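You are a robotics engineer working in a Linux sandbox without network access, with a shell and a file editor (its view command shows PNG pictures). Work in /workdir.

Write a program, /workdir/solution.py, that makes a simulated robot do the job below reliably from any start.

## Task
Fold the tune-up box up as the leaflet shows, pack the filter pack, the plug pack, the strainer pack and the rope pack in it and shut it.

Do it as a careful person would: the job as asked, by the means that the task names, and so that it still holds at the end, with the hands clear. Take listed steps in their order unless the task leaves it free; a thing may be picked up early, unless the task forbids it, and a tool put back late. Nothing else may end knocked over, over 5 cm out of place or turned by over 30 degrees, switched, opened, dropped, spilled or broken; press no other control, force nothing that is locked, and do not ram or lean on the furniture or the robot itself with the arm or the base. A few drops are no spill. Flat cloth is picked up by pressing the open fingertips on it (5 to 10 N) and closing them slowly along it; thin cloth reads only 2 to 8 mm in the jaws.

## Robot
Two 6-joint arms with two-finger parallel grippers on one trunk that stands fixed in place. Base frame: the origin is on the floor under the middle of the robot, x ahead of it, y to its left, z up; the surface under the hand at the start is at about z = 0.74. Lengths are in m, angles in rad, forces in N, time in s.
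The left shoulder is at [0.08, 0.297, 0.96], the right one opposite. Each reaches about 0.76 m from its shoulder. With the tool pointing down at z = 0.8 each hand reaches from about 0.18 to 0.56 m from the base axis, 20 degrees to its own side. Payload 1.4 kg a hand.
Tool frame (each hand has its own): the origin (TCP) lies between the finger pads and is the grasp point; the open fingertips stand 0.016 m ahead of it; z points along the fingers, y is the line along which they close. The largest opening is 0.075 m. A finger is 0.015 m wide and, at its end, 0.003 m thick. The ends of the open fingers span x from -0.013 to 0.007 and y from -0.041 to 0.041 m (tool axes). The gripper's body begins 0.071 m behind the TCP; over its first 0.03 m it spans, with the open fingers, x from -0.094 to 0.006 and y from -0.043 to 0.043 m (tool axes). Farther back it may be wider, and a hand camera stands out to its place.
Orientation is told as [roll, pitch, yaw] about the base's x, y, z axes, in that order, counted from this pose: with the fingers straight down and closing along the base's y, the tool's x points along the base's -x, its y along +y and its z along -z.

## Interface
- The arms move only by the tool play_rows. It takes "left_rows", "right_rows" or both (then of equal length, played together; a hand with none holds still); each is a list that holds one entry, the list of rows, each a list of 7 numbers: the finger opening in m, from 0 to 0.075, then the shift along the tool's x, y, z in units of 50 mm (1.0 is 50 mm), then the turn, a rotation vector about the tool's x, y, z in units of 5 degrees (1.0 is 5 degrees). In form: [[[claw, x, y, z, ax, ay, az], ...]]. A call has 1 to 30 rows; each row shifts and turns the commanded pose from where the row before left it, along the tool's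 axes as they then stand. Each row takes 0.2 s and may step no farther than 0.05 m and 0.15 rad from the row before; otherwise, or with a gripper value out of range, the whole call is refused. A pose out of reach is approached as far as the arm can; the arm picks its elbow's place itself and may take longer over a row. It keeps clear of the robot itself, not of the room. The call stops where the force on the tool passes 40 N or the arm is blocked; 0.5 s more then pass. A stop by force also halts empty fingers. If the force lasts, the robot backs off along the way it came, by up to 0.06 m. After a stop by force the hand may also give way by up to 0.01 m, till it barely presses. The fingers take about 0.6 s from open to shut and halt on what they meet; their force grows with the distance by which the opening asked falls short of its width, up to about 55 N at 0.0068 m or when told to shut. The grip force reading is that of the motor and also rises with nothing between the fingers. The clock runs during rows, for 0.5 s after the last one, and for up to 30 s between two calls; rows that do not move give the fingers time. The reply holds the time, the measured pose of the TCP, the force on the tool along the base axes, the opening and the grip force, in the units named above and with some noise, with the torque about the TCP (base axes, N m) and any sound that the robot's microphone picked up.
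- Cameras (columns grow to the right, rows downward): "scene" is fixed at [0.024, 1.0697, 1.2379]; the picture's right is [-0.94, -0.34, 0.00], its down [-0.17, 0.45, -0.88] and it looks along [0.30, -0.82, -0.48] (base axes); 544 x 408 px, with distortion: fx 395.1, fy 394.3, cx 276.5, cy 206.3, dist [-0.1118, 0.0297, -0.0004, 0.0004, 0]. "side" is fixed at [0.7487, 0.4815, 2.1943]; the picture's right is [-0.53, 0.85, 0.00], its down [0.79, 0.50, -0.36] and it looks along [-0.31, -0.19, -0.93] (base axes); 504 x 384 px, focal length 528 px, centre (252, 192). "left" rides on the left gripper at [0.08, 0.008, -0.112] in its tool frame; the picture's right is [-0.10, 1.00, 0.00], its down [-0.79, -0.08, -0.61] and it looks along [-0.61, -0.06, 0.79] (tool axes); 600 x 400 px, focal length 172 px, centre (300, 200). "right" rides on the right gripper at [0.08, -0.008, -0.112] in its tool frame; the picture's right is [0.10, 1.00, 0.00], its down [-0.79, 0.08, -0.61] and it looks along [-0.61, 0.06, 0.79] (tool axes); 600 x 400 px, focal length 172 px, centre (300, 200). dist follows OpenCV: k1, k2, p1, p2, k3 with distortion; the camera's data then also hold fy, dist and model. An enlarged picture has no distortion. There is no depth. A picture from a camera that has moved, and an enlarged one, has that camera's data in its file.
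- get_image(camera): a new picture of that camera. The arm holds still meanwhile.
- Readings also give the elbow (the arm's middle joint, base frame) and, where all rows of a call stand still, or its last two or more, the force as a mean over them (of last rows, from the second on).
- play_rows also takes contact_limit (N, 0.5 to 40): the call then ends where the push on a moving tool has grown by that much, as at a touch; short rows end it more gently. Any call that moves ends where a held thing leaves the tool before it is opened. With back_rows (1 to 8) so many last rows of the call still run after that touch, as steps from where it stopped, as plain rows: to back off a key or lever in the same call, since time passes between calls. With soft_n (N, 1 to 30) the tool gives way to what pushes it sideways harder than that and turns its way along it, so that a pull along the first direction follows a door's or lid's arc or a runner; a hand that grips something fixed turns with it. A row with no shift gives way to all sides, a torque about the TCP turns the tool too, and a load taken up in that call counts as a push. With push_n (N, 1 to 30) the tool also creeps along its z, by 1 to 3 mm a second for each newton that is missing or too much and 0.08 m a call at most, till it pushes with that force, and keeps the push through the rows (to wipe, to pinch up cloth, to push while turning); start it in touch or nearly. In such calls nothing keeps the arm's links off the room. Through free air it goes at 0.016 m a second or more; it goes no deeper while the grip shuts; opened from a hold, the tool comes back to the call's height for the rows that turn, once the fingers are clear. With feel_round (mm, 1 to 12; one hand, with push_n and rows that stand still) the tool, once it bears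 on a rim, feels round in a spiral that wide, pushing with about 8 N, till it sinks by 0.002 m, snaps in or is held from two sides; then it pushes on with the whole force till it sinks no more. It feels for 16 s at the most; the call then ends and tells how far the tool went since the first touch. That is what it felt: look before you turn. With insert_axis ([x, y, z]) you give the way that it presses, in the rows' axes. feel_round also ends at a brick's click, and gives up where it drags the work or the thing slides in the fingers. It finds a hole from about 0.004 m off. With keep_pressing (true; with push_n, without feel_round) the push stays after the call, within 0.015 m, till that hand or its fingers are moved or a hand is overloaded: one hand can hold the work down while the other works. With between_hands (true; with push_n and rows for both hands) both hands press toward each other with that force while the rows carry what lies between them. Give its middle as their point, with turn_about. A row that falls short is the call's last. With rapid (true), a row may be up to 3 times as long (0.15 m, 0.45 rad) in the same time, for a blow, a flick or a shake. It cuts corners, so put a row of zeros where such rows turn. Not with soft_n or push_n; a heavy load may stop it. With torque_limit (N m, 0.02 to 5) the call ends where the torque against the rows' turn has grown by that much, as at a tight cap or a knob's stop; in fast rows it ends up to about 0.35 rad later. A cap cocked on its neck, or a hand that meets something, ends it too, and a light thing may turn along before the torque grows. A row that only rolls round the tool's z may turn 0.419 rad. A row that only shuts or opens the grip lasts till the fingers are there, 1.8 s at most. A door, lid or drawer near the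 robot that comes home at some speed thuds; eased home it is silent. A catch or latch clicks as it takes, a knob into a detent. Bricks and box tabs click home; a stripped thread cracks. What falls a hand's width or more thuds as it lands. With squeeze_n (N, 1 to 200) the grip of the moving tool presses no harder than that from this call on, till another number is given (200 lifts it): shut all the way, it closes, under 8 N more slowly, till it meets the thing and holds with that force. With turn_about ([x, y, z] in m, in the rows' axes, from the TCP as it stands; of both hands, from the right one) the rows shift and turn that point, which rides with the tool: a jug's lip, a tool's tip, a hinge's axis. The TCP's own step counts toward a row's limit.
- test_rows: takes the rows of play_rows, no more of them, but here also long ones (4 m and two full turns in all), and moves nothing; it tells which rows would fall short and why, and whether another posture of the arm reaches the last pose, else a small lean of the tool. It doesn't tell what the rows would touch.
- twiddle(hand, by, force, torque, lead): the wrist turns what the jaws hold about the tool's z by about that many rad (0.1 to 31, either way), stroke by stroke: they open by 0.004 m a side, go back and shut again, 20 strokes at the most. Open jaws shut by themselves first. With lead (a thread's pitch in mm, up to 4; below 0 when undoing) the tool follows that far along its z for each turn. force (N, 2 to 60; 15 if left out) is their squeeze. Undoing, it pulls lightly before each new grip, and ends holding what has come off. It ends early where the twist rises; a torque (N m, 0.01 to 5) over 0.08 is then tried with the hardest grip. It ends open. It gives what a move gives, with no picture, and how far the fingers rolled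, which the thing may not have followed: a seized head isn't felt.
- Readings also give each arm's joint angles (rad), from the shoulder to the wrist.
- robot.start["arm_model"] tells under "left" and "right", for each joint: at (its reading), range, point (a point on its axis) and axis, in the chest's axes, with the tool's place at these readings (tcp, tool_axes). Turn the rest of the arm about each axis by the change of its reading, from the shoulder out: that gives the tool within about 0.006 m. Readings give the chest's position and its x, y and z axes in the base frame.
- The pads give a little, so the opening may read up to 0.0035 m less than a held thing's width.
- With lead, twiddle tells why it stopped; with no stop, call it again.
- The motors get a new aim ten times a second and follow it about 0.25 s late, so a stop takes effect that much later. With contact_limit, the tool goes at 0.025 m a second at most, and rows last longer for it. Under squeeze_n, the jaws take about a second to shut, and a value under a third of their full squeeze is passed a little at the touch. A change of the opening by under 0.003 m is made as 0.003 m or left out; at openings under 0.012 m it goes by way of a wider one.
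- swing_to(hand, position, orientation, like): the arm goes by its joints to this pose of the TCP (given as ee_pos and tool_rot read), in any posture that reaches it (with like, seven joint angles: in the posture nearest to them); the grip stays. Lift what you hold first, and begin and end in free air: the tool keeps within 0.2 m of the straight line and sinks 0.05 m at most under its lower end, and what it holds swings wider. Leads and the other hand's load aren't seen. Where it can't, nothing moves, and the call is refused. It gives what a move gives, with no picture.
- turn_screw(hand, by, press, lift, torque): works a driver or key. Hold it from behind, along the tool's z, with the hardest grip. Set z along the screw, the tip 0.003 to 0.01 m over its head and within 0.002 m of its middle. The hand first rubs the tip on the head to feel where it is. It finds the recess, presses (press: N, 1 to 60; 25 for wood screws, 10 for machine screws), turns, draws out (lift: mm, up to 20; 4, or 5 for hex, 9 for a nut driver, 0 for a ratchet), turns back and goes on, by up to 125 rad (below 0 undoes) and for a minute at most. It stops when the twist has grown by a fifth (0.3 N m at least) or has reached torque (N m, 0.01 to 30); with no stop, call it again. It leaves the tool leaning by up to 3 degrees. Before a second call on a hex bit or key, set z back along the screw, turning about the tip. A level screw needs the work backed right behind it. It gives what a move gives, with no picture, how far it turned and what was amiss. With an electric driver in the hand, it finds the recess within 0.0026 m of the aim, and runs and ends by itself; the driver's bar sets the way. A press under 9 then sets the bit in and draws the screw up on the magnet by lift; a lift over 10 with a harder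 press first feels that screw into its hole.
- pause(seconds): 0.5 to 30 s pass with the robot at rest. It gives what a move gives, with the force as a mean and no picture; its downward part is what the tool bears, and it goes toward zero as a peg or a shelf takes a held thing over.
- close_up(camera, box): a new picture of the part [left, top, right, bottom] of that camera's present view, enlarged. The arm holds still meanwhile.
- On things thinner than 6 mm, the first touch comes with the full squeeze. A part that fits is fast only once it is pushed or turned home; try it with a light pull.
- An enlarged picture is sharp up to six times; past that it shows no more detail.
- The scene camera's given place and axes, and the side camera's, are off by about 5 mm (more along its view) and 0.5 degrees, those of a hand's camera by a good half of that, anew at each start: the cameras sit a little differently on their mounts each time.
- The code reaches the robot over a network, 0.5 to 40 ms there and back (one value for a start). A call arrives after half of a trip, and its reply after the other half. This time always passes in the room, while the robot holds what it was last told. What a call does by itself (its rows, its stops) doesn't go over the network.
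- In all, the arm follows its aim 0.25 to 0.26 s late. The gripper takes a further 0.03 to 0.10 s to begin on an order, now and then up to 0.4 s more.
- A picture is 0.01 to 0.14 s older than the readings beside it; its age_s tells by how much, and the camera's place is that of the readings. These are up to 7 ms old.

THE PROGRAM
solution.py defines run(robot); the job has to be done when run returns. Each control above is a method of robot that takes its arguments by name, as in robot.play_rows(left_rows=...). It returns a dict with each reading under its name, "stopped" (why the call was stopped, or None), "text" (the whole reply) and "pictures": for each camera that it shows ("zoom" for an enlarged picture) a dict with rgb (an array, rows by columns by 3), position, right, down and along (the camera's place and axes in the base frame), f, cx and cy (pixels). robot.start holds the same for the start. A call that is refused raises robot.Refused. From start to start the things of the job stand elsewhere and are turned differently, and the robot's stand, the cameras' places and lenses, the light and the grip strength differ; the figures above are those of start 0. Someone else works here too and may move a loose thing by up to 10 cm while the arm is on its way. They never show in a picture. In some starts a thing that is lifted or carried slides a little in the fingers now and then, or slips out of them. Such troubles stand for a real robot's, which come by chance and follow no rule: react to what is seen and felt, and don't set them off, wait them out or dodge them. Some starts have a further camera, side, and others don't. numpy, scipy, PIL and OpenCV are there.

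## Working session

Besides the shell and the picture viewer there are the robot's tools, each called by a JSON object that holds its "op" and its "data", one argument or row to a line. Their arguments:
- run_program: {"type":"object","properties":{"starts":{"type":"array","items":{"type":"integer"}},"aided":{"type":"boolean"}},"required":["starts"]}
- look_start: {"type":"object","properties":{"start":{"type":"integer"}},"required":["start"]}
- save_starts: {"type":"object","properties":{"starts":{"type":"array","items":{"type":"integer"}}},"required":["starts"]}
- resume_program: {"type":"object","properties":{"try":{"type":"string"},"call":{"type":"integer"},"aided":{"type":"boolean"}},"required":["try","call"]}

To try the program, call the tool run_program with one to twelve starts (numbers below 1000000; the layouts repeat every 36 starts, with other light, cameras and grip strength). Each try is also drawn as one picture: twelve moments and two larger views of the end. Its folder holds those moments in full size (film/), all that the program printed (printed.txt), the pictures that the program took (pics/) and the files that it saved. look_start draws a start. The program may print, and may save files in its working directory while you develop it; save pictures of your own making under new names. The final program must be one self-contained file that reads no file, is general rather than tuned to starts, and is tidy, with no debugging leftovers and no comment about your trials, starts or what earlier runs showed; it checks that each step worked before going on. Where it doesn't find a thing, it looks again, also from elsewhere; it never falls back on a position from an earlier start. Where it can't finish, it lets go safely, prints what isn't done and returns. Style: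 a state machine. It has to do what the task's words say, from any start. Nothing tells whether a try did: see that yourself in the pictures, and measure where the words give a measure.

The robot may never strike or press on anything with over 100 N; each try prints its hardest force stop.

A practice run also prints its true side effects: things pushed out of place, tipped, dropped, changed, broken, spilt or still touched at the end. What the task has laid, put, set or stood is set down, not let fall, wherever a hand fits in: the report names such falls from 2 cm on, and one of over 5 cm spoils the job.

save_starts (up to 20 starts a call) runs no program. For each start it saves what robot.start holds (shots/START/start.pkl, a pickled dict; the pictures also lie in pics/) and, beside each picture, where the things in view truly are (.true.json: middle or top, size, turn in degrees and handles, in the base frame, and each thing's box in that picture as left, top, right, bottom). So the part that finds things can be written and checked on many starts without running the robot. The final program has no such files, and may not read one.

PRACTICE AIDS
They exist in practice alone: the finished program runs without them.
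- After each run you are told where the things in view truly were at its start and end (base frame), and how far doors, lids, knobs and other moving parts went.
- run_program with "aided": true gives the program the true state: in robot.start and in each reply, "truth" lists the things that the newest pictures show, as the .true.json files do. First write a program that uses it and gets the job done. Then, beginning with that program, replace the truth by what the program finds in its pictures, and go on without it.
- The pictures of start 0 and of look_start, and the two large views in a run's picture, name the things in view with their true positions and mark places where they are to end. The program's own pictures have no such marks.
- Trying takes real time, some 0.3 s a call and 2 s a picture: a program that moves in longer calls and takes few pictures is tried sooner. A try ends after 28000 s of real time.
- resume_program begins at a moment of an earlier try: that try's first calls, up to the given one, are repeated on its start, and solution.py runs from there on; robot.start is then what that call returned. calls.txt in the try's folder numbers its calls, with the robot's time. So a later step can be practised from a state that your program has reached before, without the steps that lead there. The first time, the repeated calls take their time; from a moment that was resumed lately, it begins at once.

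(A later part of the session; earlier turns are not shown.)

```bash
cd /workdir; cat src/e_rig.py src/f_plan.py
```

```text
from d_see import *


# ---------------------------------------------------------------- hands and eyes together

def other(hand):
    return HANDS[hand == "left"]


class Rig:
    """Moves the hands in true coordinates and keeps the estimate up to date."""

    def __init__(self, robot):
        self.hands = Hands(robot)
        self.estimate = Estimate()

    def where(self, hand):
        return self.estimate.tool(hand, self.hands.pose(hand))

    def aimed(self, hand):
        return self.estimate.tool(hand, self.hands.told[hand])

    def pushing(self, hand, T, force, point):
        """The aim at which the soft joints, held back at a pose, make a point of the tool exert a force."""
        q = posture(hand, self.estimate.reading(hand, T))[0]
        return self.estimate.tool_at(hand, q + joint_give(hand, q, point) @ force)

    def move(self, paths, **options):
        readings = {h: [self.estimate.reading(h, T) for T in path] for h, path in paths.items()}
        if any(posture(h, T)[1] < 1 for h, path in readings.items() for T in path):
            raise Trouble("a pose is out of the arm's reach")
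        return self.hands.move(readings, **options)

    def go(self, hand, *poses, grip=None, **options):
        return self.move({hand: poses}, grips=None if grip is None else {hand: grip}, **options)

    def rebase(self, hand):
        """Takes the pose of a free hand as its command, which pushing lets drift."""
        self.hands.told[hand] = self.hands.pose(hand)

    def home_in(self, hand, T, within=1.2, **options):
        """Brings a free hand to a pose, making up for what the soft joints fall short."""
        self.go(hand, T, **{"speed": 80.0, "settle": 1, **options})
        for _ in range(3):
            if np.linalg.norm(apply(self.where(hand), TIP * Z) - apply(T, TIP * Z)) < within:
                break
            self.rebase(hand)
            self.go(hand, T, settle=1)

    def swing(self, hand, T):
        return self.hands.swing(hand, self.estimate.reading(hand, T))

    def robot_parts(self, without_camera_of=None):
        parts = [cuboid((-110, 130), (-410, 410), (835, 905)), rod((0, 0, 300), (0, 0, 840), 75)]
        for hand in HANDS:
            T = self.where(hand)
            own = gripper_parts(hand, self.hands.gap(hand))
            parts += [apply(T, p) for p in (own[:-2] if hand == without_camera_of else own)] + arm_parts(hand, T)
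        return parts

    def prepare(self, camera, picture):
        view = View(camera, picture)
        if camera in HANDS:
            self.estimate.arm_moved(camera, view.given @ inv(camera_mount(camera)))
        view.pose = self.estimate.camera(view)
        view.card = card_likeness(view.rgb)
        view.warm = view.rgb[..., 0].astype(np.float32) - view.rgb[..., 2]
        grow = 2 * int(np.clip(view.f[0] / 130, 5, 14)) + 1
        view.hidden = cv2.dilate(silhouette(view, self.robot_parts(camera)),
                                 np.ones((grow, grow), np.uint8)).astype(np.float32)
        return view

    def view(self, camera, around=None):
        """A new picture; enlarged to hold the given points, if any."""
        if around is None:
            return self.prepare(camera, self.hands.picture(camera))
        whole = View(camera, self.hands.robot.start["pictures"][camera])
        pose = self.estimate.camera(whole) if camera not in HANDS else self.where(camera) @ camera_mount(camera)
        pixels = whole.project(around, pose)
        low = np.clip(pixels.min(0), 0, np.array(whole.size) - 40)
        high = np.clip(pixels.max(0), low + 39, whole.size)
        return self.prepare(camera, self.hands.picture(camera, [*low, *high]))
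from e_rig import *


# ---------------------------------------------------------------- keeping clear

TRUNK = (shift(0, 0, 893), np.array([172.0, 410.0, 50.0]))
FIXED_BALLS = np.array([(60, 300, 978, 60), (60, -300, 978, 60)] + [(-47, 0, z, 27) for z in range(950, 1400, 40)], float)


def panel_block(name, F):
    outline = PANELS[name][3]
    low, high = outline.min(0), outline.max(0)
    return F @ shift(*(low + high) / 2, CARD / 2), np.array([*(high - low) / 2, CARD / 2])


class Blocks:
    """Named cuboids, each a frame at its middle with half its size."""

    def __init__(self, blocks):
        self.names = list(blocks)
        self.back = np.array([inv(F) for F, _ in blocks.values()])
        self.half = np.array([half for _, half in blocks.values()])

    def gaps(self, balls):
        """The least distance of each cuboid from the balls."""
        local = balls[:, :3] @ self.back[:, :3, :3].transpose(0, 2, 1) + self.back[:, None, :3, 3]
        out = np.abs(local) - self.half[:, None]
        away = np.linalg.norm(np.maximum(out, 0), axis=2) + np.minimum(out.max(2), 0)
        return (away - balls[:, 3]).min(1)


def ball_gap(a, b):
    return (distance.cdist(a[:, :3], b[:, :3]) - a[:, 3:] - b[:, 3]).min()


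def coarse_balls(hand, T, gap):
    return np.vstack([arm_balls(T, posture(hand, T)[2]), finger_balls(T, gap)[::5]])


class Room(Rig):
    """Knows what stands where, and finds ways for the arms."""

    def __init__(self, robot):
        super().__init__(robot)
        self.things = {}
        self.random = np.random.default_rng(0)

    def blocks(self, angles=None):
        box = self.estimate.box()
        frames = panel_frames({**self.estimate.angles(), **(angles or {})})
        return Blocks({**{name: panel_block(name, box @ F) for name, F in frames.items()}, **self.things})

    def joint_room(self, hand, T):
        """How far a true pose is from the arm's limits and from the robot's own body."""
        _, margin, joints = posture(hand, self.estimate.reading(hand, T))
        balls = arm_balls(T, joints)
        return min(margin, Blocks({"trunk": TRUNK}).gaps(balls)[0], ball_gap(balls, FIXED_BALLS))

    def room(self, hand, T, gap, blocks, touched=()):
        """The least distance from the things in the room; the fingers may touch those named."""
        body, fingers = arm_balls(T, posture(hand, T)[2]), finger_balls(T, gap)
        free = [name not in touched for name in blocks.names]
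        gaps = [blocks.gaps(body).min(), blocks.gaps(fingers)[free].min(initial=99.0),
                (body[:, 2] - body[:, 3]).min() - TABLE_Z]
        if "table" not in touched:
            gaps.append((fingers[:, 2] - fingers[:, 3]).min() - TABLE_Z)
        return min(gaps)

    def _way_checker(self, hand, ends, gap, load):
        blocks = self.blocks()
        partner = np.vstack([coarse_balls(other(hand), self.where(other(hand)), self.hands.gap(other(hand))),
                             FIXED_BALLS])
        trunk = Blocks({"trunk": TRUNK})

        def rooms(q):
            T = self.estimate.tool_at(hand, q)
            _, margin, joints = posture(hand, true_pose(hand, q))
            balls = np.vstack([arm_balls(T, joints), finger_balls(T, gap)[::5]])
            free = self.room(hand, T, gap, blocks)
            if load is not None:
                carried = np.c_[apply(T, load[:, :3]), load[:, 3]]
                free = min(free, blocks.gaps(carried).min(), (carried[:, 2] - carried[:, 3]).min() - TABLE_Z)
                balls = np.vstack([balls, carried])
            return np.array([margin, trunk.gaps(balls)[0], ball_gap(balls, partner), free])

        wanted = np.array([6.0, 10.0, 22.0, 25.0])
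        at_ends = [(q, rooms(q) - 0.5) for q in ends]

        def is_free(q):
            needed = np.min([wanted] + [r + 0.8 * max(0.0, np.abs(q - end).max() - 2) for end, r in at_ends], axis=0)
            return bool(np.all(rooms(q) >= needed))
        return is_free

    def _find_way(self, start, goal, is_free):
        """Joint waypoints from two random trees that grow toward each other."""
        def steps(a, b):
            return np.linspace(a, b, 2 + int(np.abs(b - a).max() / 2.5))[1:]

        def is_clear(a, b):
            return all(is_free(q) for q in self.random.permutation(steps(a, b)))

        def grow(tree, target):
            branch = min(tree, key=lambda nodes: np.linalg.norm(nodes[-1] - target))
            reached = list(itertools.takewhile(is_free, steps(branch[-1], target)))
            if not reached:
                return None
            tree += [branch + [q] for q in reached[::-1][::6]]
            return branch + [reached[-1]]

        if is_clear(start, goal):
            return [start, goal]
        trees = [[start]], [[goal]]
        for i in range(600):
            spread = np.array([25, 25, 25, 25, 25, 40]) * self.random.uniform(0.2, 1.5)
            target = start + self.random.uniform() * (goal - start) + spread * self.random.normal(size=6)
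            first = grow(trees[i % 2], np.clip(target, JOINT_LOW, JOINT_HIGH))
            second = first and grow(trees[1 - i % 2], first[-1])
            if second and np.allclose(first[-1], second[-1]):
                way = (first + second[-2::-1])[::1 - 2 * (i % 2)]
                for _ in range(25):
                    a, b = sorted(self.random.integers(len(way) - 1, size=2))
                    p, q = (way[k] + self.random.uniform() * (way[k + 1] - way[k]) for k in (a, b))
                    if a < b and is_clear(p, q):
                        way = way[:a + 1] + [p, q] + way[b + 1:]
                return way
        raise Trouble("no free way for the arm")

    def travel(self, hand, T, grip=None, load=None, speed=200.0):
        """Goes to a true pose round everything known; a load is given as balls in the tool frame."""
        self.rebase(hand)
        start = posture(hand, self.hands.told[hand])[0]
        goal, margin, _ = posture(hand, self.estimate.reading(hand, T))
        if margin < 1:
            raise Trouble("a pose is out of the arm's reach")
        gap = max(self.hands.gap(hand), grip or 0.0)
        way = self._find_way(start, goal, self._way_checker(hand, (start, goal), gap, load))
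        along = np.r_[0, np.cumsum([np.abs(b - a).max() + 1e-6 for a, b in zip(way, way[1:])])]
        marks = np.linspace(0, along[-1], 2 + int(along[-1] / 4.5))[1:]
        joints = np.column_stack([np.interp(marks, along, column) for column in np.transpose(way)])
        stopped = self.hands.go(hand, *[true_pose(hand, q) for q in joints], grip=grip, speed=speed, turn=40, settle=1)
        if stopped:
            raise Trouble("the arm was stopped on its way: " + stopped)
```

```bash
cd /workdir; cat src/g_fold.py
```

```text
from f_plan import *


# ---------------------------------------------------------------- folding

TIP_POINT = np.array([1.0, 0.0, TIP])
TIP_CORNERS = cuboid((-6, 6), (-3, 3), (0,))
EVERYTHING = ("table", *PANELS)
FLAT = 6.0
HOVER = 6.0
EAR_PEAK = 148.0
FORK_ANGLE = 85.0

# The inner fingertip's way round the front crease: inward, upward, the hand's outward lean and its opening.
FRONT_SWEEP = ((-122, 8, 35, 0), (-72, 8, 35, 0), (-64, 27, 35, 6), (-50, 50, 35, 24), (-29, 65, 35, 40), (0, 73, 35, 45),
               (22, 76, 35, 45), (36, 69, 33, 45), (42, 54, 20, 46), (39, 40, 8, 41), (31, 29, 0, 33), (20, 21, 0, 22),
               (10, 18, 0, 13))
PALM_EDGE = np.array([-94.0, 0.0, -71.0])


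def leaning(tilt, toward, camera):
    """Tool orientation that leans from the vertical toward one heading, with the camera toward another."""
    return rot(rot(Z, toward) @ Y, tilt) @ aim(-Z, rot(Z, camera) @ X)


def leanings(tilts):
    return [(tilt, leaning(tilt, toward, camera)) for tilt in tilts for camera in range(0, 360, 30)
            for toward in (range(0, 360, 45) if tilt else (0,))]


def outward_of(crease):
    """The way from a crease to its panel's free edge, in the flat blank."""
    return np.cross(Z, PANELS[crease][2])


def width_of(crease):
    _, point, _, outline = PANELS[crease]
    return 58.3 if crease == "ridge" else ((outline - point[:2]) @ outward_of(crease)[:2]).max()


def spot_on(crease, along, out):
    """A point of the flat blank's underside, so far along a crease and out from it."""
    _, point, axis, _ = PANELS[crease]
    return (point + along * np.abs(axis) + out * outward_of(crease)) * (1, 1, 0)


class Straddle:
    """Open fingers astride a crease: the inner one stands on the flat card, the outer one beyond the free edge."""

    def __init__(self, estimate, hand, crease, along, side, pitch):
        self.estimate, self.hand, self.crease = estimate, hand, crease
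        self.along, self.side, self.pitch = along, side, pitch
        self.place()

    def place(self):
        """Lays out the inner fingertip's spot, as far from the crease as the opening allows."""
        parent, _, axis, _ = PANELS[self.crease]
        F = self.estimate.frames()[parent]
        angles = self.estimate.angles()
        self.angle = angles[self.crease] + angles["inner"] * (self.crease == "ridge")
        self.width, self.top_roll = width_of(self.crease), 53.0 if self.crease == "ridge" else 42.0
        spare = 4.5 if self.angle < FLAT else 6.0
        self.inset = min(0.85 * self.width, OPEN - spare - self.width * cosd(0.88 * self.angle))
        self.point = apply(F, spot_on(self.crease, self.along, -self.inset) + CARD * Z)
        self.axis, self.out = F[:3, :3] @ axis, F[:3, :3] @ outward_of(self.crease)
        self.upright = aim(-Z, self.side * self.axis) @ rot(Y, self.pitch)

    def inner_tip(self, gap):
        x = np.interp(self.pitch, (-5, 5), (-5, 7))
        return np.array([x, -np.sign(self.upright[:, 1] @ self.out) * gap / 2, TIP])

    def pose(self, roll, gap=OPEN, height=0.0):
        return tip_pose(rot(self.axis, roll) @ self.upright, self.point + height * Z, self.inner_tip(gap))

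    def stand_at(self, T, gap):
        """Takes over the spot where the inner fingertip really stands."""
        point = apply(T, self.inner_tip(gap))
        self.inset -= (point - self.point) @ self.out
        self.point = point

    def stuck_gap(self, roll):
        """The opening at a roll, while the free edge keeps its place on the outer pad."""
        across = self.width * sind(self.angle) - CARD + self.inset * sind(roll)
        return self.inset * cosd(roll) + math.sqrt(self.width ** 2 - across ** 2)


class Folder(Room):
    ATTEMPTS = 8

    # -- choosing postures

    def ease(self, hand, poses, gap, touched, blocks, enough=15.0):
        """How comfortably a hand passes through poses; below zero it can't."""
        least = enough
        for T, around in zip(poses, blocks if isinstance(blocks, list) else itertools.repeat(blocks)):
            if posture(hand, T)[1] < -3:
                return -99.0
            least = min(least, self.joint_room(hand, T) - 5, self.room(hand, T, gap, around, touched))
            if least < 0:
                return -99.0
        return least

    def best(self, rated, what):
        score, choice = max(rated, key=lambda option: option[0], default=(-99.0, None))
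        self.note(f"best {what}: {score:.1f}")
        if score < -50:
            raise Trouble("no room to " + what)
        return choice

    def low_panels(self):
        """The table and the panels that lie on it."""
        return ["table"] + [name for name, slab in zip(PANELS, panel_slabs(self.estimate.frames()))
                            if slab[:, 2].max() < TABLE_Z + 14]

    def floor_holds(self, hand, spots, blocks):
        """Ways to hold the floor down with closed fingers, each as (ease, cost, pose)."""
        box, low, holds = self.estimate.box(), self.low_panels(), []
        for (cost, spot), (tilt, R) in itertools.product(spots, leanings((0, 15, 28))):
            if R[1, 2] * side_of(hand) < 0.01:
                T = tip_pose(R, apply(box, (*spot, CARD)), TIP_POINT)
                holds.append((self.ease(hand, [T], 0, low, blocks), cost + 0.12 * tilt, T))
        return holds

    def plan_together(self, hand, jobs, holds, what):
        """Picks a hold for the other hand and, for each job, one of its ways (ease, cost, balls, details)."""
        jobs = [[way for way in ways if way[0] >= 0] for ways in jobs]
        rated = []
        for ease, cost, T in sorted((hold for hold in holds if hold[0] >= 0), key=lambda hold: hold[1] - hold[0])[:60]:
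            holder = coarse_balls(other(hand), T, 0)
            picks = []
            for ways in jobs:
                rooms = [min(ease, way[0], ball_gap(way[2], holder) - 9) for way in ways]
                picks.append(max(((room - way[1] if room >= 0 else -99.0, way[3]) for room, way in zip(rooms, ways)),
                                 key=lambda pick: pick[0], default=(-99.0, None)))
            rated.append((min(score for score, _ in picks) - cost, (T, [details for _, details in picks])))
        return self.best(rated, what)

    def way_through(self, hand, poses, gaps, touched, blocks, cost, details):
        ease = self.ease(hand, poses, max(gaps), touched, blocks)
        balls = np.vstack([coarse_balls(hand, T, gap) for T, gap in zip(poses, gaps)]) if ease >= 0 else None
        return ease, cost, balls, details

    # -- holding the blank down

    def press(self, hand, R, point, force, **options):
        """Turns the tool about the point where it touches, and presses down there."""
        T = tip_pose(R, apply(self.where(hand), point), point)
        return self.go(hand, self.pushing(hand, T, -force * Z, point), **{"speed": 60.0, "settle": 1, **options})

    def bear_down(self, hand, T, force, point=TIP_POINT, within=1.5):
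        """Sets a point of the fingers down at a pose, feels the touch and presses."""
        self.home_in(hand, shift(0, 0, HOVER) @ T, within=within)
        free = self.hands.force(hand)[2]
        for depth in (3, 6, 9):
            self.go(hand, shift(0, 0, -depth) @ T, speed=25, settle=1)
            if self.hands.force(hand)[2] > 4.5 + max(free, 0):
                break
        else:
            raise Trouble("the fingers found nothing to press on")
        self.note(f"#touched {depth}", hand)
        self.press(hand, T[:3, :3], point, force + 0.3 * (force - self.hands.force(hand)[2]))
        self.note("#pressed", hand)

    def hold_down(self, hand, T):
        self.travel(hand, shift(0, 0, 60) @ T, grip=0)
        self.bear_down(hand, T, 17, within=4)
        self.note("hold", hand)

    def lift_off(self, hand, height=60.0, gap=None):
        """Stops pressing, opens if asked to, and rises from where the hand really is."""
        T = shift(0, 0, 3) @ self.where(hand)
        self.go(hand, T, speed=120, settle=1)
        if gap is not None:
            self.hands.set_grip(hand, gap, squeeze_n=200)
        self.go(hand, shift(0, 0, height) @ T, speed=120)
        self.rebase(hand)

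    # -- folding a panel up with one hand

    def plan_straddle(self, creases, hands):
        blocks, rated = self.blocks(), []
        for crease, hand, side, pitch in itertools.product(creases, hands, (-1, 1), (-20, -10, 0, 10, 20)):
            middle, span = (237, 25) if "wing" in crease else (0, 20 if crease == "ridge" else 50)
            for along in (middle - span, middle, middle + span):
                p = Straddle(self.estimate, hand, crease, along, side, pitch)
                poses = [p.pose(-3, height=40), p.pose(-3, height=-8), p.pose(p.top_roll + 3, 62), p.pose(37, 13)]
                rated.append((self.ease(hand, poses, OPEN, EVERYTHING, blocks, 25) - 0.25 * abs(pitch)
                              - 0.02 * abs(along - middle), p))
        return self.best(rated, "fold the " + " or ".join(creases))

    def roll_through(self, p, stages, force, grip=None, **options):
        """Takes the hand through (roll, opening) stages while its inner fingertip keeps pressing."""
        p.stand_at(self.where(p.hand), self.hands.gap(p.hand))
        aims = [self.pushing(p.hand, p.pose(roll, gap), -force * Z, p.inner_tip(gap)) for roll, gap in stages]
        self.go(p.hand, *aims, grip=grip or [gap for _, gap in stages], speed=45, turn=20, **options)
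        self.note(f"#roll {stages[-1][0]} inset {p.inset:.1f}", p.hand)

    def prise(self, p):
        """Stands the outer finger on the table, squeezes the edge of a flat panel and rolls it up a little."""
        hand, roll, outer_tip = p.hand, -3.0, p.inner_tip(-OPEN)
        self.bear_down(hand, p.pose(roll), 23, outer_tip)
        for _ in range(6):
            torque = np.dot(self.hands.reply[hand + "_wrist_torque"], p.axis)
            self.note(f"#level {roll:.1f} lever {1000 * torque / self.hands.force(hand)[2]:.0f}", hand)
            if 1000 * torque < 28 * self.hands.force(hand)[2]:
                break
            roll += 0.8
            self.press(hand, p.pose(roll)[:3, :3], outer_tip * (1, 0.5, 1), 23)
        self.go(hand, grip=50, settle=3, squeeze_n=16)
        self.note("#shut", hand)
        if self.hands.gap(hand) > 55:
            self.roll_up(p, ((7, 20), (32, p.top_roll)), 22)

    def lever(self, p):
        """Takes a low panel by its edge."""
        self.bear_down(p.hand, p.pose(0), 18, p.inner_tip(OPEN))
        self.roll_through(p, [(0, p.stuck_gap(0))], 18, grip=34, settle=3, squeeze_n=9)
        self.roll_up(p, ((10, 20), (30, 40)), 17)

    def roll_up(self, p, legs, force):
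        """Rolls a panel up by its edge, which sticks to the outer finger."""
        for rolls in legs:
            p.stand_at(self.where(p.hand), self.hands.gap(p.hand))
            self.roll_through(p, [(roll, p.stuck_gap(roll) - 1.5) for roll in rolls], force, grip=34, squeeze_n=9)
        self.hands.pause(5)
        self.note("held", p.hand)
        self.roll_through(p, [(legs[-1][-1] - 3, OPEN)], 6, squeeze_n=200, settle=1)
        self.go(p.hand, p.pose(legs[-1][-1] - 8, height=30), speed=100)

    def clamp(self, p):
        """Bends a raised panel far over with the outer finger."""
        roll = 35.0
        self.bear_down(p.hand, p.pose(0), 16, p.inner_tip(OPEN))
        parallel = p.inset * cosd(roll) + 5
        self.roll_through(p, [(0, 66), (9, 54), (18, 0.5 * (54 + parallel))], 16, squeeze_n=14)
        self.roll_through(p, [(roll, parallel)], 15)
        self.roll_through(p, [(roll, 13)], 15)
        self.hands.pause(10)
        self.note("held", p.hand)
        self.roll_through(p, [(roll, 40), (12, 68)], 8, squeeze_n=200)

    def fold_up(self, crease, least, hands=HANDS):
        """Bends a panel over, again and again, until it stays at the least angle."""
        p = self.plan_straddle([crease], hands)
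        self.park(other(p.hand))
        self.travel(p.hand, p.pose(0, height=max(45, p.width * sind(p.angle) + 12)), grip=OPEN)
        for _ in range(self.ATTEMPTS):
            self.look(p.hand)
            p.place()
            if p.angle >= least:
                return
            (self.prise if p.angle < FLAT else self.lever if p.angle < 39 else self.clamp)(p)
            self.go(p.hand, shift(0, 0, 25) @ self.where(p.hand), p.pose(0, height=70), grip=OPEN, speed=100, settle=1,
                    squeeze_n=200)
            self.rebase(p.hand)
            self.disturbed(crease)
        raise Trouble(f"the {crease} does not stay up")

    # -- moving the blank

    def drag(self, hand, crease, goal):
        """Takes a raised side wall by its faces and slides the blank to a new place."""
        box, blocks, rated = self.estimate.box(), self.blocks(), []
        for along, side, pitch in itertools.product((-40, 0, 40), (-1, 1), (-20, 0, 20)):
            point = apply(panel_frames(self.estimate.angles())[crease], spot_on(crease, along, 25) + CARD / 2 * Z)
            grasp = tip_pose(aim(-Z, side * Y) @ rot(Y, pitch), point, TIP_POINT)
            ease = min(self.ease(hand, [box @ grasp], 30, EVERYTHING, blocks),
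                       *(self.joint_room(hand, blend(box, goal, s) @ grasp) - 5 for s in (0.5, 1)))
            rated.append((ease - 0.1 * abs(pitch) if ease >= 0 else -99, grasp))
        grasp = self.best(rated, "take hold of the blank")
        self.travel(hand, shift(0, 0, 45) @ box @ grasp, grip=36)
        self.home_in(hand, box @ grasp, within=2)
        self.hands.set_grip(hand, 0, squeeze_n=25)
        self.note("gripped", hand)
        self.go(hand, *[blend(box, goal, s) @ grasp for s in np.linspace(0, 1, 6)[1:]], speed=90, turn=20, settle=2)
        self.note("dragged", hand)
        arrived = self.where(hand) @ inv(grasp)
        self.estimate.x[self.estimate.part["place"]] = *arrived[:2, 3], heading(arrived[:, 0])
        self.lift_off(hand, gap=30)
        self.disturbed(crease)

    # -- turning the ears in

    def touching(self, R, angles, panel, spot):
        """The pose in which the closed fingers touch a panel's outer face at a spot, or else its free edge."""
        F = self.estimate.box() @ panel_frames({**self.estimate.angles(), **angles})[panel]
        normal = -F[:3, 2]
        T = tip_pose(R, apply(F, spot) - normal * (TIP_CORNERS @ R.T @ normal).min(), TIP_POINT)
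        away = normal if normal[2] > 0.5 else unit(normal * (1, 1, 0))
        slab = Blocks({panel: panel_block(panel, F)})
        balls = finger_balls(T, 0)
        step = 0.0
        while (depth := -slab.gaps(balls + np.r_[step * away, 0])[0]) > 0.5:
            step += depth
        return shift(step * away) @ T

    def ear_pose(self, ear, R, angle):
        side = PANELS[ear][0]
        spot = spot_on(ear, np.sign(PANELS[side][1][0]) * 120, 45)
        return self.touching(R, {ear: angle, side: FORK_ANGLE}, ear, spot)

    def fork_poses(self, side, end):
        """Poses in which the fingers stand on the floor at one end of a side wall, with the wall between them."""
        _, point, axis, _ = PANELS[side]
        for along, camera, pitch in itertools.product((36, 48, 60), (-1, 1), (-32, -22, -12, 0, 12, 22, 32)):
            R = rot(axis, FORK_ANGLE - 90) @ aim(-Z, camera * Y) @ rot(Y, pitch)
            tip = (np.interp(pitch, (-5, 5), (-5, 7)), 0, TIP)
            yield 0.1 * abs(pitch), self.estimate.box() @ tip_pose(R, (point[0], end * along, CARD), tip)

    def ear_ways(self, hand, ear):
        """Tool orientations to push an ear with."""
        side, angles, ways = PANELS[ear][0], (-20, 0, 35, 70, 110, EAR_PEAK), []
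        blocks = [self.blocks({ear: max(a, 0), side: FORK_ANGLE}) for a in angles]
        touched = [ear, *self.low_panels()]
        for tilt, R in leanings((0, 14, 26)):
            if posture(hand, self.ear_pose(ear, R, 90))[1] > 5:
                poses = [self.ear_pose(ear, R, a) for a in angles]
                ways.append(self.way_through(hand, poses, [0] * len(poses), touched, blocks, 0.1 * tilt, R))
        return ways

    def fork(self, hand, T):
        """Keeps a side wall upright between the fingers and presses the blank down."""
        self.travel(hand, shift(0, 0, 72) @ T, grip=36)
        self.go(hand, shift(0, 0, 20) @ T, shift(0, 0, HOVER) @ T, grip=[36, 24], speed=70)
        self.hands.set_grip(hand, 5)
        self.bear_down(hand, T, 17, within=4)
        self.note("fork", hand)

    def push_ear(self, hand, ear, R, peak):
        first = self.estimate.angles()[ear] - 22
        poses = [self.ear_pose(ear, R, a) for a in np.linspace(first, peak, 9)]
        self.travel(hand, shift(0, 0, 50) @ poses[0], grip=0)
        self.go(hand, *poses, speed=70, settle=1)
        self.note("peak", hand)
        self.hands.pause(8)
        back = [self.ear_pose(ear, R, a) for a in np.linspace(peak, 60, 4)[1:]]
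        self.go(hand, *back, shift(0, 0, 50) @ back[-1], speed=100)

    def turn_back_ear(self, ear):
        """The right hand keeps the side wall from tipping in, which would jam the ear on the card below."""
        side, touched = PANELS[ear][0], [PANELS[ear][0], *self.low_panels()]
        blocks = self.blocks({ear: EAR_PEAK, side: FORK_ANGLE})
        holds = [(self.ease("right", [T, shift(0, 0, 50) @ T], 30, touched, blocks), cost, T)
                 for cost, T in self.fork_poses(side, -1)]
        hold, (R,) = self.plan_together("left", [self.ear_ways("left", ear)], holds, "turn the " + ear + " in")
        self.park("left")
        self.fork("right", hold)
        self.push_ear("left", ear, R, EAR_PEAK)
        self.lift_off("right", 70, gap=30)
        self.disturbed(ear)

    def turn_front_ears(self, ears):
        """The back ears now prop the side walls, so the left hand only holds the floor."""
        spots = [(0.04 * abs(u) + 0.04 * (60 - v), (u, v)) for u in (-35, 0, 35) for v in (20, 50)]
        holds = self.floor_holds("left", spots, self.blocks({ear: 140 for ear in ears}))
        hold, turns = self.plan_together("right", [self.ear_ways("right", ear) for ear in ears], holds,
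                                         "turn the front ears in")
        self.park("right")
        self.hold_down("left", hold)
        for ear, R in zip(ears, turns):
            self.push_ear("right", ear, R, EAR_PEAK)
            self.disturbed(ear)
        self.lift_off("left", 70)

    def park(self, hand):
        """Takes a hand to its own side, out of the other one's way."""
        T = frame(TOOL_DOWN, (250, 390 * side_of(hand), 930))
        if apart(self.where(hand), T)[0] > 40:
            self.travel(hand, T)

    # -- rolling the front wall over

    def front_path(self):
        """Stages (pose, opening) in which the inner fingertip raises the front wall and wraps the inner wall round
        the ears, while the outer finger comes to back the front wall."""
        box = self.estimate.box()
        return [(box @ tip_pose(rot(X, lean) @ aim(-Z, -X), (-40, w - 86.6, z), (1, gap / 2, TIP)), gap)
                for w, z, lean, gap in FRONT_SWEEP]

    def palm_on_ridge(self):
        """The pose in which the fingers enclose the front wall and the palm's edge rests on it."""
        return self.estimate.box() @ tip_pose(rot(Y, 24) @ aim(-Z, -X), (68, -83.3, 57), PALM_EDGE)

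    def plan_front(self):
        touched = ["front", "ridge", "inner", "near front ear", "far front ear", *self.low_panels()]
        blocks = self.blocks({"front": 90, "ridge": 90, "inner": 90})
        poses, gaps = zip(*self.front_path())
        ease, cost, balls, _ = self.way_through("right", poses, gaps, touched, blocks, 0.0, None)
        if ease >= 0:
            ease = min(ease, self.joint_room("right", self.palm_on_ridge()) - 5)
            balls = np.vstack([balls, coarse_balls("right", self.palm_on_ridge(), 13)]) + (0, 0, 0, 10)
        spots = [(0.1 * abs(u + 35), (u, v)) for u in (-35, -10) for v in (35, 55)]
        return self.plan_together("right", [[(ease, cost, balls, None)]], self.floor_holds("left", spots, blocks),
                                  "roll the front wall over")[0]

    def sweep(self, hand, stages, push, **options):
        aims = [self.pushing(hand, T, push, (1, gap / 2, TIP)) for T, gap in stages]
        self.go(hand, *aims, grip=[gap for _, gap in stages], settle=1, **options)

    def lock_front(self):
        """Presses the ridge down with the palm and works the inner wall to and fro until its tabs click in."""
        hand = "right"
        self.hands.set_grip(hand, 0, squeeze_n=25)
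        self.L("shut", hand)
        self.hands.set_grip(hand, 13, squeeze_n=200)
        offset = (self.where(hand) @ inv(self.front_path()[-1][0]))
        T = self.palm_on_ridge()
        inward = self.estimate.box()[:3, 1]
        T = shift(inward * ((apply(self.where(hand), TIP_POINT) - apply(T, TIP_POINT)) @ inward)) @ T
        self.go(hand, shift(0, 0, 8) @ T, speed=40, turn=15, settle=1)
        self.L("pitched", hand)
        for depth in (0, 4, 8, 12):
            self.go(hand, shift(0, 0, -depth) @ T, speed=25, settle=1)
            self.L(f"down {depth}", hand)
            if self.hands.force(hand)[2] > 14:
                break
        self.shot("palm", ("scene",), centre=(0, -86, 50), r=110)
        for force in (22, 26, 30, 30):
            if "heard" in self.hands.reply:
                break
            self.press(hand, T[:3, :3], PALM_EDGE, force)
            self.L("press", hand)
            if "heard" in self.hands.reply:
                break
            self.hands.set_grip(hand, 0, squeeze_n=30)
            self.L("shut", hand)
            if "heard" in self.hands.reply:
                break
            self.hands.set_grip(hand, 13, squeeze_n=200)
            self.L("open", hand)

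    def roll_front(self):
        hold = self.plan_front()
        self.park("right")
        self.hold_down("left", hold)
        self.travel("right", shift(0, 0, 50) @ self.front_path()[0][0], grip=0)
        self.look("right")
        path, inward = self.front_path(), self.estimate.box()[:3, 1]
        self.home_in("right", path[0][0], within=2)
        for i in range(1, len(path)):
            self.sweep("right", path[i:i + 1], 2 * inward, speed=50, turn=20, squeeze_n=20)
            if i > 4: self.L(f"sweep {FRONT_SWEEP[i][:2]}", "right")
        self.lock_front()
        self.lift_off("right", 70, gap=OPEN)
        self.lift_off("left", 70)
        self.disturbed("front")
```

```bash
cd /workdir; cat dev/exp.py dev/mock.py dev/util.py dev/show.py dev/layouts.py; cat solution.py; ls runs | tail -5; ls dev/*.pkl
```

```text
import sys; sys.path.insert(0,'/workdir/src'); sys.path.insert(0,'/workdir/dev')
from g_fold import *
from util import draw,sheet,true_box
import pickle,os,copy
from scipy.spatial import ConvexHull
np.set_printoptions(precision=1,suppress=True,linewidth=200)
NAMES={'left side':'near side','right side':'far side','left front ear':'near front ear','right front ear':'far front ear','left back ear':'near back ear','right back ear':'far back ear','front wall':'front','wall top':'ridge','inner wall':'inner','back wall':'back','lid':'lid','lid flap':'flap','left lid wing':'near wing','right lid wing':'far wing'}
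SHORT={'near side':'nS','far side':'fS','near front ear':'nFE','far front ear':'fFE','near back ear':'nBE','far back ear':'fBE','front':'F','ridge':'R','inner':'I','back':'B','lid':'L','flap':'T','near wing':'nW','far wing':'fW'}
def true_angles(reply):
    return {NAMES[t['name'][12:]]:t['now'] for t in reply.get('truth',[]) if t['name'][12:] in NAMES}
def tbox(reply):
    for t in reply.get('truth',[]):
        if t['name']=='tune-up box': return t
def ints(v): return ','.join(f'{x:.0f}' for x in v)
SHOWN={}
def fmt(a,every=False):
    new=[k for k in CREASES if k in a and (every or abs(a[k]-SHOWN.get(k,0))>1.5)]; SHOWN.update({k:a[k] for k in new})
    return ' '.join(f'{SHORT[k]}={a[k]:.0f}' for k in new)
class Dev(Folder):
    verbose=False
    def note(s,text,*hands):
        if text[0]=='#' and not (s.verbose is True or s.verbose and any(k in text for k in s.verbose)): return
        if hands: s.log(text,*hands)
        else: print(text)
    def __init__(s,robot):
        if 'left_ee_pos' not in robot.start: robot.start=robot.pause(seconds=0.5)
        super().__init__(robot); mv=s.hands.move
        def loud(*a,**k):
            r=mv(*a,**k)
            if r: print('   !!',r[:90])
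            return r
        if getattr(robot,'mock',0) is True:
            s.hands.force=lambda h:np.array([0,0,20.*(min(apply(s.where(h),(1,y,TIP))[2] for y in (-s.hands.gap(h)/2,s.hands.gap(h)/2))<742.5)+.1])
        s.hands.move=loud; s.shots=[]; s.ang={}; s.ang.update(true_angles(robot.start))
    def log(s,tag,*hands):
        r=s.hands.reply; a=true_angles(r); s.ang.update(a); b=tbox(r); out=f"{r['time']:.0f}s {tag} {fmt(a)}"
        if b: out+=f" box={b['centre'][0]*1e3:.0f},{b['centre'][1]*1e3:.0f},{b['yaw']:.0f}"+(f" z{b['centre'][2]*1e3:.0f} tilt{b['tilt']}" if b['tilt'] or b['centre'][2]>.7435 else '')
        for h in hands:
            T=inv(s.estimate.box())@s.where(h); Bx=s.estimate.box()[:3,:3]
            out+=f" | {h[0]} {ints(apply(T,(1,0,TIP)))} F={ints(Bx.T@s.hands.force(h))} g={s.hands.gap(h):.1f}/{r[h+'_grip_force']:.0f}N"
        for k in r:
            if 'sound' in k or 'heard' in k: out+=f' {k}={r[k]}'
        print(out)
    def shot(s,tag,cams=('scene',),centre=(0,0,40),r=170):
        for c in cams:
            v=s.view(c,None if c in HANDS else apply(s.estimate.box(),np.array(centre)+cuboid((-r,r),(-r,r),(-r*.3,r*.5))))
            s.ang.update(true_angles(s.hands.seen))
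            im=cv2.resize(v.rgb[:,:,::-1],(544,408)); cv2.putText(im,tag,(3,18),0,.6,(0,0,255),2); s.shots.append(im)
        sheet(s.shots[-12:],'sheet.png',3)
    def look(s,hand):
        v=s.keep(hand); E=s.estimate; s.sync(False)
        if getattr(s.hands.robot,'mock',0) is True: return
        E.blur(E.part['place'],[2,2,.7]); T0=inv(E.box())@s.where(hand); sh=E.fit([v]); T1=inv(E.box())@s.where(hand); b=tbox(s.hands.seen)
        print(f'  look {hand[0]} {sh:.2f} d=',apply(T1,TIP_POINT)-apply(T0,TIP_POINT),'err',E.x[E.part['place']]-[b['centre'][0]*1e3,b['centre'][1]*1e3,b['yaw']] if b else '')
    def keep(s,cam,around=None):
        v=s.view(cam,around); s.ang.update(true_angles(s.hands.seen)); s.k=getattr(s,'k',0)+1
        pickle.dump(dict(view=v,est=copy.deepcopy(s.estimate),ang=dict(s.ang),box=tbox(s.hands.seen),truth=s.hands.seen.get('truth')),open(f'v{s.k:03d}.pkl','wb')); return v
    def disturbed(s,*creases):
        s.log('after'); s.sync(False); s.estimate.blur(s.estimate.part['place'],[4,4,1.5])
    def sync(s,place=True):
        b=tbox(s.hands.reply) or tbox(getattr(s.hands,"seen",{}))
        if b and place: s.estimate.x[s.estimate.part['place']]=[b['centre'][0]*1e3,b['centre'][1]*1e3,b['yaw']]
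        if getattr(s.hands.robot,'mock',0) is True: return
        for k,v in s.ang.items(): s.estimate.x[s.estimate.crease_index(k)]=v
    def save(s,name): pickle.dump((s.estimate,s.hands.told,s.hands.grip,s.ang,{k:dict(p) for k,p in s.hands.robot.start['pictures'].items()}),open(name,'wb'))
    def load(s,name):
        s.estimate,s.hands.told,s.hands.grip,s.ang,pics=pickle.load(open(name,'rb'))
        if getattr(s.hands.robot,'__class__').__name__=='Mock':
            for h in HANDS: s.hands.robot.put(h,s.hands.told[h])
            s.hands.reply=s.hands.robot.pause(1)
        for k,p in pics.items(): s.hands.robot.start.setdefault('pictures',{}).setdefault(k,p)
def lean(yaw,pitch=0,roll=0): return rot(Z,yaw)@rot(Y,-pitch)@rot(X,roll)@TOOL_DOWN
def home(hand): s=side_of(hand); return frame(lean(0),(250,s*400,930))
def calibrate(R):
    E=R.estimate; R.sync(); c=E.box()[:3,3]
    for hand in HANDS:
        s=side_of(hand); R.swing(other(hand),home(other(hand)))
        for i,(dx,dy,z,yaw,pitch,roll) in enumerate([(-60,0,880,-20,0,0),(0,-50,800,-40,20,0),(0,-50,800,-40,45,0),(0,0,800,-90,30,0),(-30,0,800,-40,10,35),(-30,0,800,-40,10,-35),(-60,60,800,30,0,0),(-100,0,800,-120,0,0)]):
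            T=frame(lean(s*yaw,pitch,s*roll),(c[0]+dx,c[1]+s*dy,z))
            if posture(hand,T)[1]<3 or not R.swing(hand,T): continue
            b=R.where(hand); sh=E.fit([R.view(hand)]); print(hand,i,round(sh,2),R.where(hand)[:3,3]-b[:3,3])
        R.swing(hand,frame(lean(-s*40),(c[0],c[1]+10,785)))
        v=R.view(hand,apply(R.where(hand),cuboid((-12,25),(-60,60),(16,)))); print(E.fit_fingertips(v,R.hands.gap(hand)),E.x[E.part[hand,'mount']])
        print(E.fit([R.view(hand)]))
        R.swing(hand,home(hand))
    for c in ('scene','side'):
        print(c,E.fit([R.view(c,np.vstack(panel_slabs(E.frames())))]),E.x[E.part[c]])

def press(R,hand,Rb,uv,z=CARD,force=12,grip=0):
    B=R.estimate.box(); T=lambda h:B@tip_pose(Rb,(*uv,z+h))
    R.go(hand,T(25),grip=grip); R.go(hand,T(5),speed=60)
    R.go(hand,T(-8),speed=15,contact_limit=3); R.log('touch',hand)
    if force: R.go(hand,shift(0,0,-force/2.5)@R.aimed(hand),speed=20); R.log('press',hand)

def tips(R,hand,T):
    E=R.estimate
    print('swing',R.swing(hand,T))
    v=R.view(hand,apply(R.where(hand),cuboid((-12,25),(-60,60),(16,)))); print(E.fit_fingertips(v,R.hands.gap(hand)),E.x[E.part[hand,'mount']])
    print(E.fit([R.view(hand)]))
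def refit(R,hand):
    b=R.where(hand); sh=R.estimate.fit([R.view(hand)]); print('refit',hand,round(sh,2),R.where(hand)[:3,3]-b[:3,3])
def touch(R,hand,Rb,uv,z,force=6,tip=(0,0,TIP),grip=0):
    """returns the height at which the surface was felt"""
    B=R.estimate.box(); T=lambda h:B@tip_pose(Rb,(*uv,h),tip)
    R.go(hand,T(z+12),grip=grip,speed=80); h=z-3
    for i in range(6):
        R.go(hand,T(h),speed=25,settle=2); f=R.hands.force(hand)[2]; m=apply(inv(B)@R.where(hand),tip)[2]
        if f>4 and m-h>2: break
        h-=3
    s=m+0.15*f; print(f'touch {hand} expected {z} felt {s:.1f} F={f}')
    R.go(hand,T(s-force/1.7),speed=25,settle=2)
    return s
def session(robot,state,body,rebase=False):
    R=Dev(robot); now=dict(R.ang); R.load('/workdir/'+state); R.ang.update(now)
    if rebase:
        for h in HANDS: R.rebase(h); R.hands.grip[h]=R.hands.gap(h)
    R.sync(False)
    try: body(R,R.estimate,R.hands)
    except Trouble as e: print('TROUBLE',e)
    finally: R.save('a.pkl')
def L(R,tag,*hs):
    H=R.hands; a=true_angles(H.reply); SHOWN.update(a); R.log(tag+' '+' '.join(f'{SHORT[k]}:{a[k]}' for k in R.watch if k in a),*hs)
    for l in H.reply['text'].split('\n'):
        if any(k in l for k in ('sound','heard','click','mic')): print('   >>',l[:150])
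Dev.L=L; Dev.watch=('front','ridge','inner','near side','far side')
"""dry run: python3 dev/mock.py [state.pkl]  (kinematics only)"""
import sys,pickle,os,runpy,copy; sys.path.insert(0,'/workdir/src'); sys.path.insert(0,'/workdir/dev')
from b_arm import *
class Mock:
    class Refused(Exception): pass
    mock=True
    def __init__(s):
        s.start=pickle.load(open('/workdir/shots/21/start.pkl','rb')); s.r=dict(s.start); s.r['stopped']=None; s.r['text']=''; s.n=0
        s.start['stopped']=None
        s.T={h:Hands(s).pose(h) for h in HANDS}
    def put(s,h,T):
        s.T[h]=T; s.r[h+'_ee_pos']=(T[:3,3]/1000).tolist(); s.r[h+'_tool_rot']=Rotation.from_matrix(T[:3,:3]@TOOL_DOWN).as_euler('xyz').tolist()
    def play_rows(s,**k):
        s.n+=1; assert set(k)<={'left_rows','right_rows','contact_limit','back_rows','soft_n','push_n','keep_pressing','torque_limit','squeeze_n','turn_about','rapid'},k
        for h in HANDS:
            if h+'_rows' in k:
                rows=k[h+'_rows'][0]; assert 1<=len(rows)<=30
                T=s.T[h]; z0=T[2,3] if abs(s.r[h+'_contact_force'][2])<10 and len(rows)<6 else -1e3 if len(rows)>=6 else T[2,3]+7
                for r in rows:
                    assert 0<=r[0]<=.075 and np.linalg.norm(r[1:4])<=1 and np.linalg.norm(r[4:])*5<=8.59,r
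                    T=T@frame(from_rotvec(np.array(r[4:])*5),np.array(r[1:4])*50)
                s.put(h,T); s.r[h+'_finger_gap']=max(rows[-1][0],.003); s.r[h+'_contact_force']=[0,0,20*(s.T[h][2,3]<z0-5)]
        s.r['time']+=1; return copy.copy(s.r)
    def pause(s,seconds): return copy.copy(s.r)
    def swing_to(s,hand,position,orientation,like):
        s.put(hand,frame(Rotation.from_euler('xyz',orientation).as_matrix()@TOOL_DOWN,np.array(position)*1e3)); return copy.copy(s.r)
    def pic(s,c):
        p=dict(s.start['pictures'][c])
        if c in HANDS:
            C=s.T[c]@camera_mount(c); p.update(position=C[:3,3]/1e3,right=C[:3,0],down=C[:3,1],along=C[:3,2],rgb=p['rgb']*0)
        return p
    def get_image(s,camera): return {'pictures':{camera:s.pic(camera)}}
    def close_up(s,camera,box): return {'pictures':{'zoom':s.pic(camera)}}
if __name__=='__main__':
    os.makedirs('/tmp/mock',exist_ok=True); os.chdir('/tmp/mock')
    m=Mock(); runpy.run_path('/workdir/solution.py')['run'](m); print('calls',m.n)
import sys,pickle,json,glob; sys.path.insert(0,'/workdir/src')
from d_see import *
def draw(view,B,angles={},pose=None,im=None,col=(0,255,0),k=1):
    if im is None: im=cv2.resize(view.rgb[:,:,::-1],None,fx=k,fy=k,interpolation=cv2.INTER_CUBIC)
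    F=panel_frames(angles)
    for n,(pa,pt,ax,o) in PANELS.items():
        P=apply(B@F[n],np.c_[o,np.full(len(o),CARD)])
        for a,b in zip(P,np.roll(P,-1,0)):
            S=np.linspace(a,b,8); c=apply(inv(view.pose if pose is None else pose),S); S=S[c[:,2]>20]
            if len(S)>1: cv2.polylines(im,[np.round(((view.project(S,pose)+.5)*k-.5)*16).astype(np.int32)],False,col,1,cv2.LINE_AA,4)
    return im
def sheet(ims,path,cols=3,size=None):
    size=size or ims[0].shape[1::-1]
    ims=[cv2.resize(i,size,interpolation=cv2.INTER_AREA if i.shape[1]>size[0] else cv2.INTER_CUBIC) for i in ims]
    while len(ims)%cols: ims.append(ims[0]*0)
    cv2.imwrite(path,np.vstack([np.hstack(ims[i:i+cols]) for i in range(0,len(ims),cols)]))
def true_box(th):
    b=th['tune-up box']; return planar(b['centre'][0]*1e3,b['centre'][1]*1e3,b['yaw'],TABLE_Z)
import sys; sys.path.insert(0,'/workdir/dev')
from exp import *
ims=[]
for f in sys.argv[1:]:
    d=pickle.load(open(f,'rb')); v=d['view']; b=d['box']
    B=planar(b['centre'][0]*1e3,b['centre'][1]*1e3,b['yaw'],TABLE_Z) if b else d['est'].box()
    ims.append(draw(v,B,d['ang'],k=2))
sheet(ims,'/workdir/view/v.png',1 if len(ims)==1 else 2)
import sys; sys.path.insert(0,'/workdir/dev')
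from exp import *
import json,glob
def layout(s):
    th={}
    for f in glob.glob(f'/workdir/shots/{s}/pics/*.true.json'):
        for t in json.load(open(f))['things']: th[t['name']]=t
    return th
if __name__=='__main__':
    ims=[]; k=.26
    def px(p): return np.int32(np.c_[(750-p[:,1])*k,(900-p[:,0])*k])
    names=set()
    for s in range(36):
        th=layout(s); im=np.full((220,330,3),255,np.uint8); B=true_box(th); names|={(n,tuple(t.get('size',()))) for n,t in th.items() if not n.startswith('tune-up box ')}
        for n,(a,b,c,o) in PANELS.items(): cv2.polylines(im,[px(apply(B,np.c_[o,0*o[:,0]]))],True,(40,90,150))
        for n,c in (('filter',(0,150,0)),('plug',(0,200,220)),('strainer',(0,0,255)),('rope',(255,0,0))):
            t=th.get(n+' pack')
            if t: cv2.fillPoly(im,[px(apply(planar(t['centre'][0]*1e3,t['centre'][1]*1e3,t['yaw']),np.array([(-1,-1,0),(1,-1,0),(1,1,0),(-1,1,0)])*np.array(t['size'])*500))],c)
        for y in (300,-300): cv2.circle(im,tuple(px(np.array([[60,y]]))[0].tolist()),int(550*k),(200,200,200))
        cv2.drawMarker(im,tuple(px(np.array([[400,50]]))[0].tolist()),(0,0,0),0,8)
        cv2.putText(im,str(s),(2,14),0,.5,(0,0,0)); im[0]=0; im[:,0]=0; ims.append(im)
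    sheet(ims,'/workdir/view/v.png',6); print(names)
import sys; sys.path.insert(0,'/workdir/dev')
from exp import *
def run(robot): session(robot,'dev/a55.pkl',go,True)
def go(R,E,H):
    R.watch=('front','ridge','inner','near side','near front ear')
    R.roll_front(); R.shot('end',centre=(0,-40,30),r=120)
058_start21
059_start21
060_start21
061_start21
062_start21
dev/a31.pkl
dev/a35.pkl
dev/a36.pkl
dev/a38.pkl
dev/a39.pkl
dev/a40.pkl
dev/a41.pkl
dev/a42.pkl
dev/a43.pkl
dev/a44.pkl
dev/a45.pkl
dev/a47.pkl
dev/a48.pkl
dev/a49.pkl
dev/a50.pkl
dev/a51.pkl
dev/a55.pkl
dev/a56.pkl
dev/a58.pkl
dev/a62.pkl
dev/cal21.pkl
dev/cal3.pkl
dev/probes.pkl
dev/s21a.pkl
dev/s21b.pkl
dev/s21c.pkl
```

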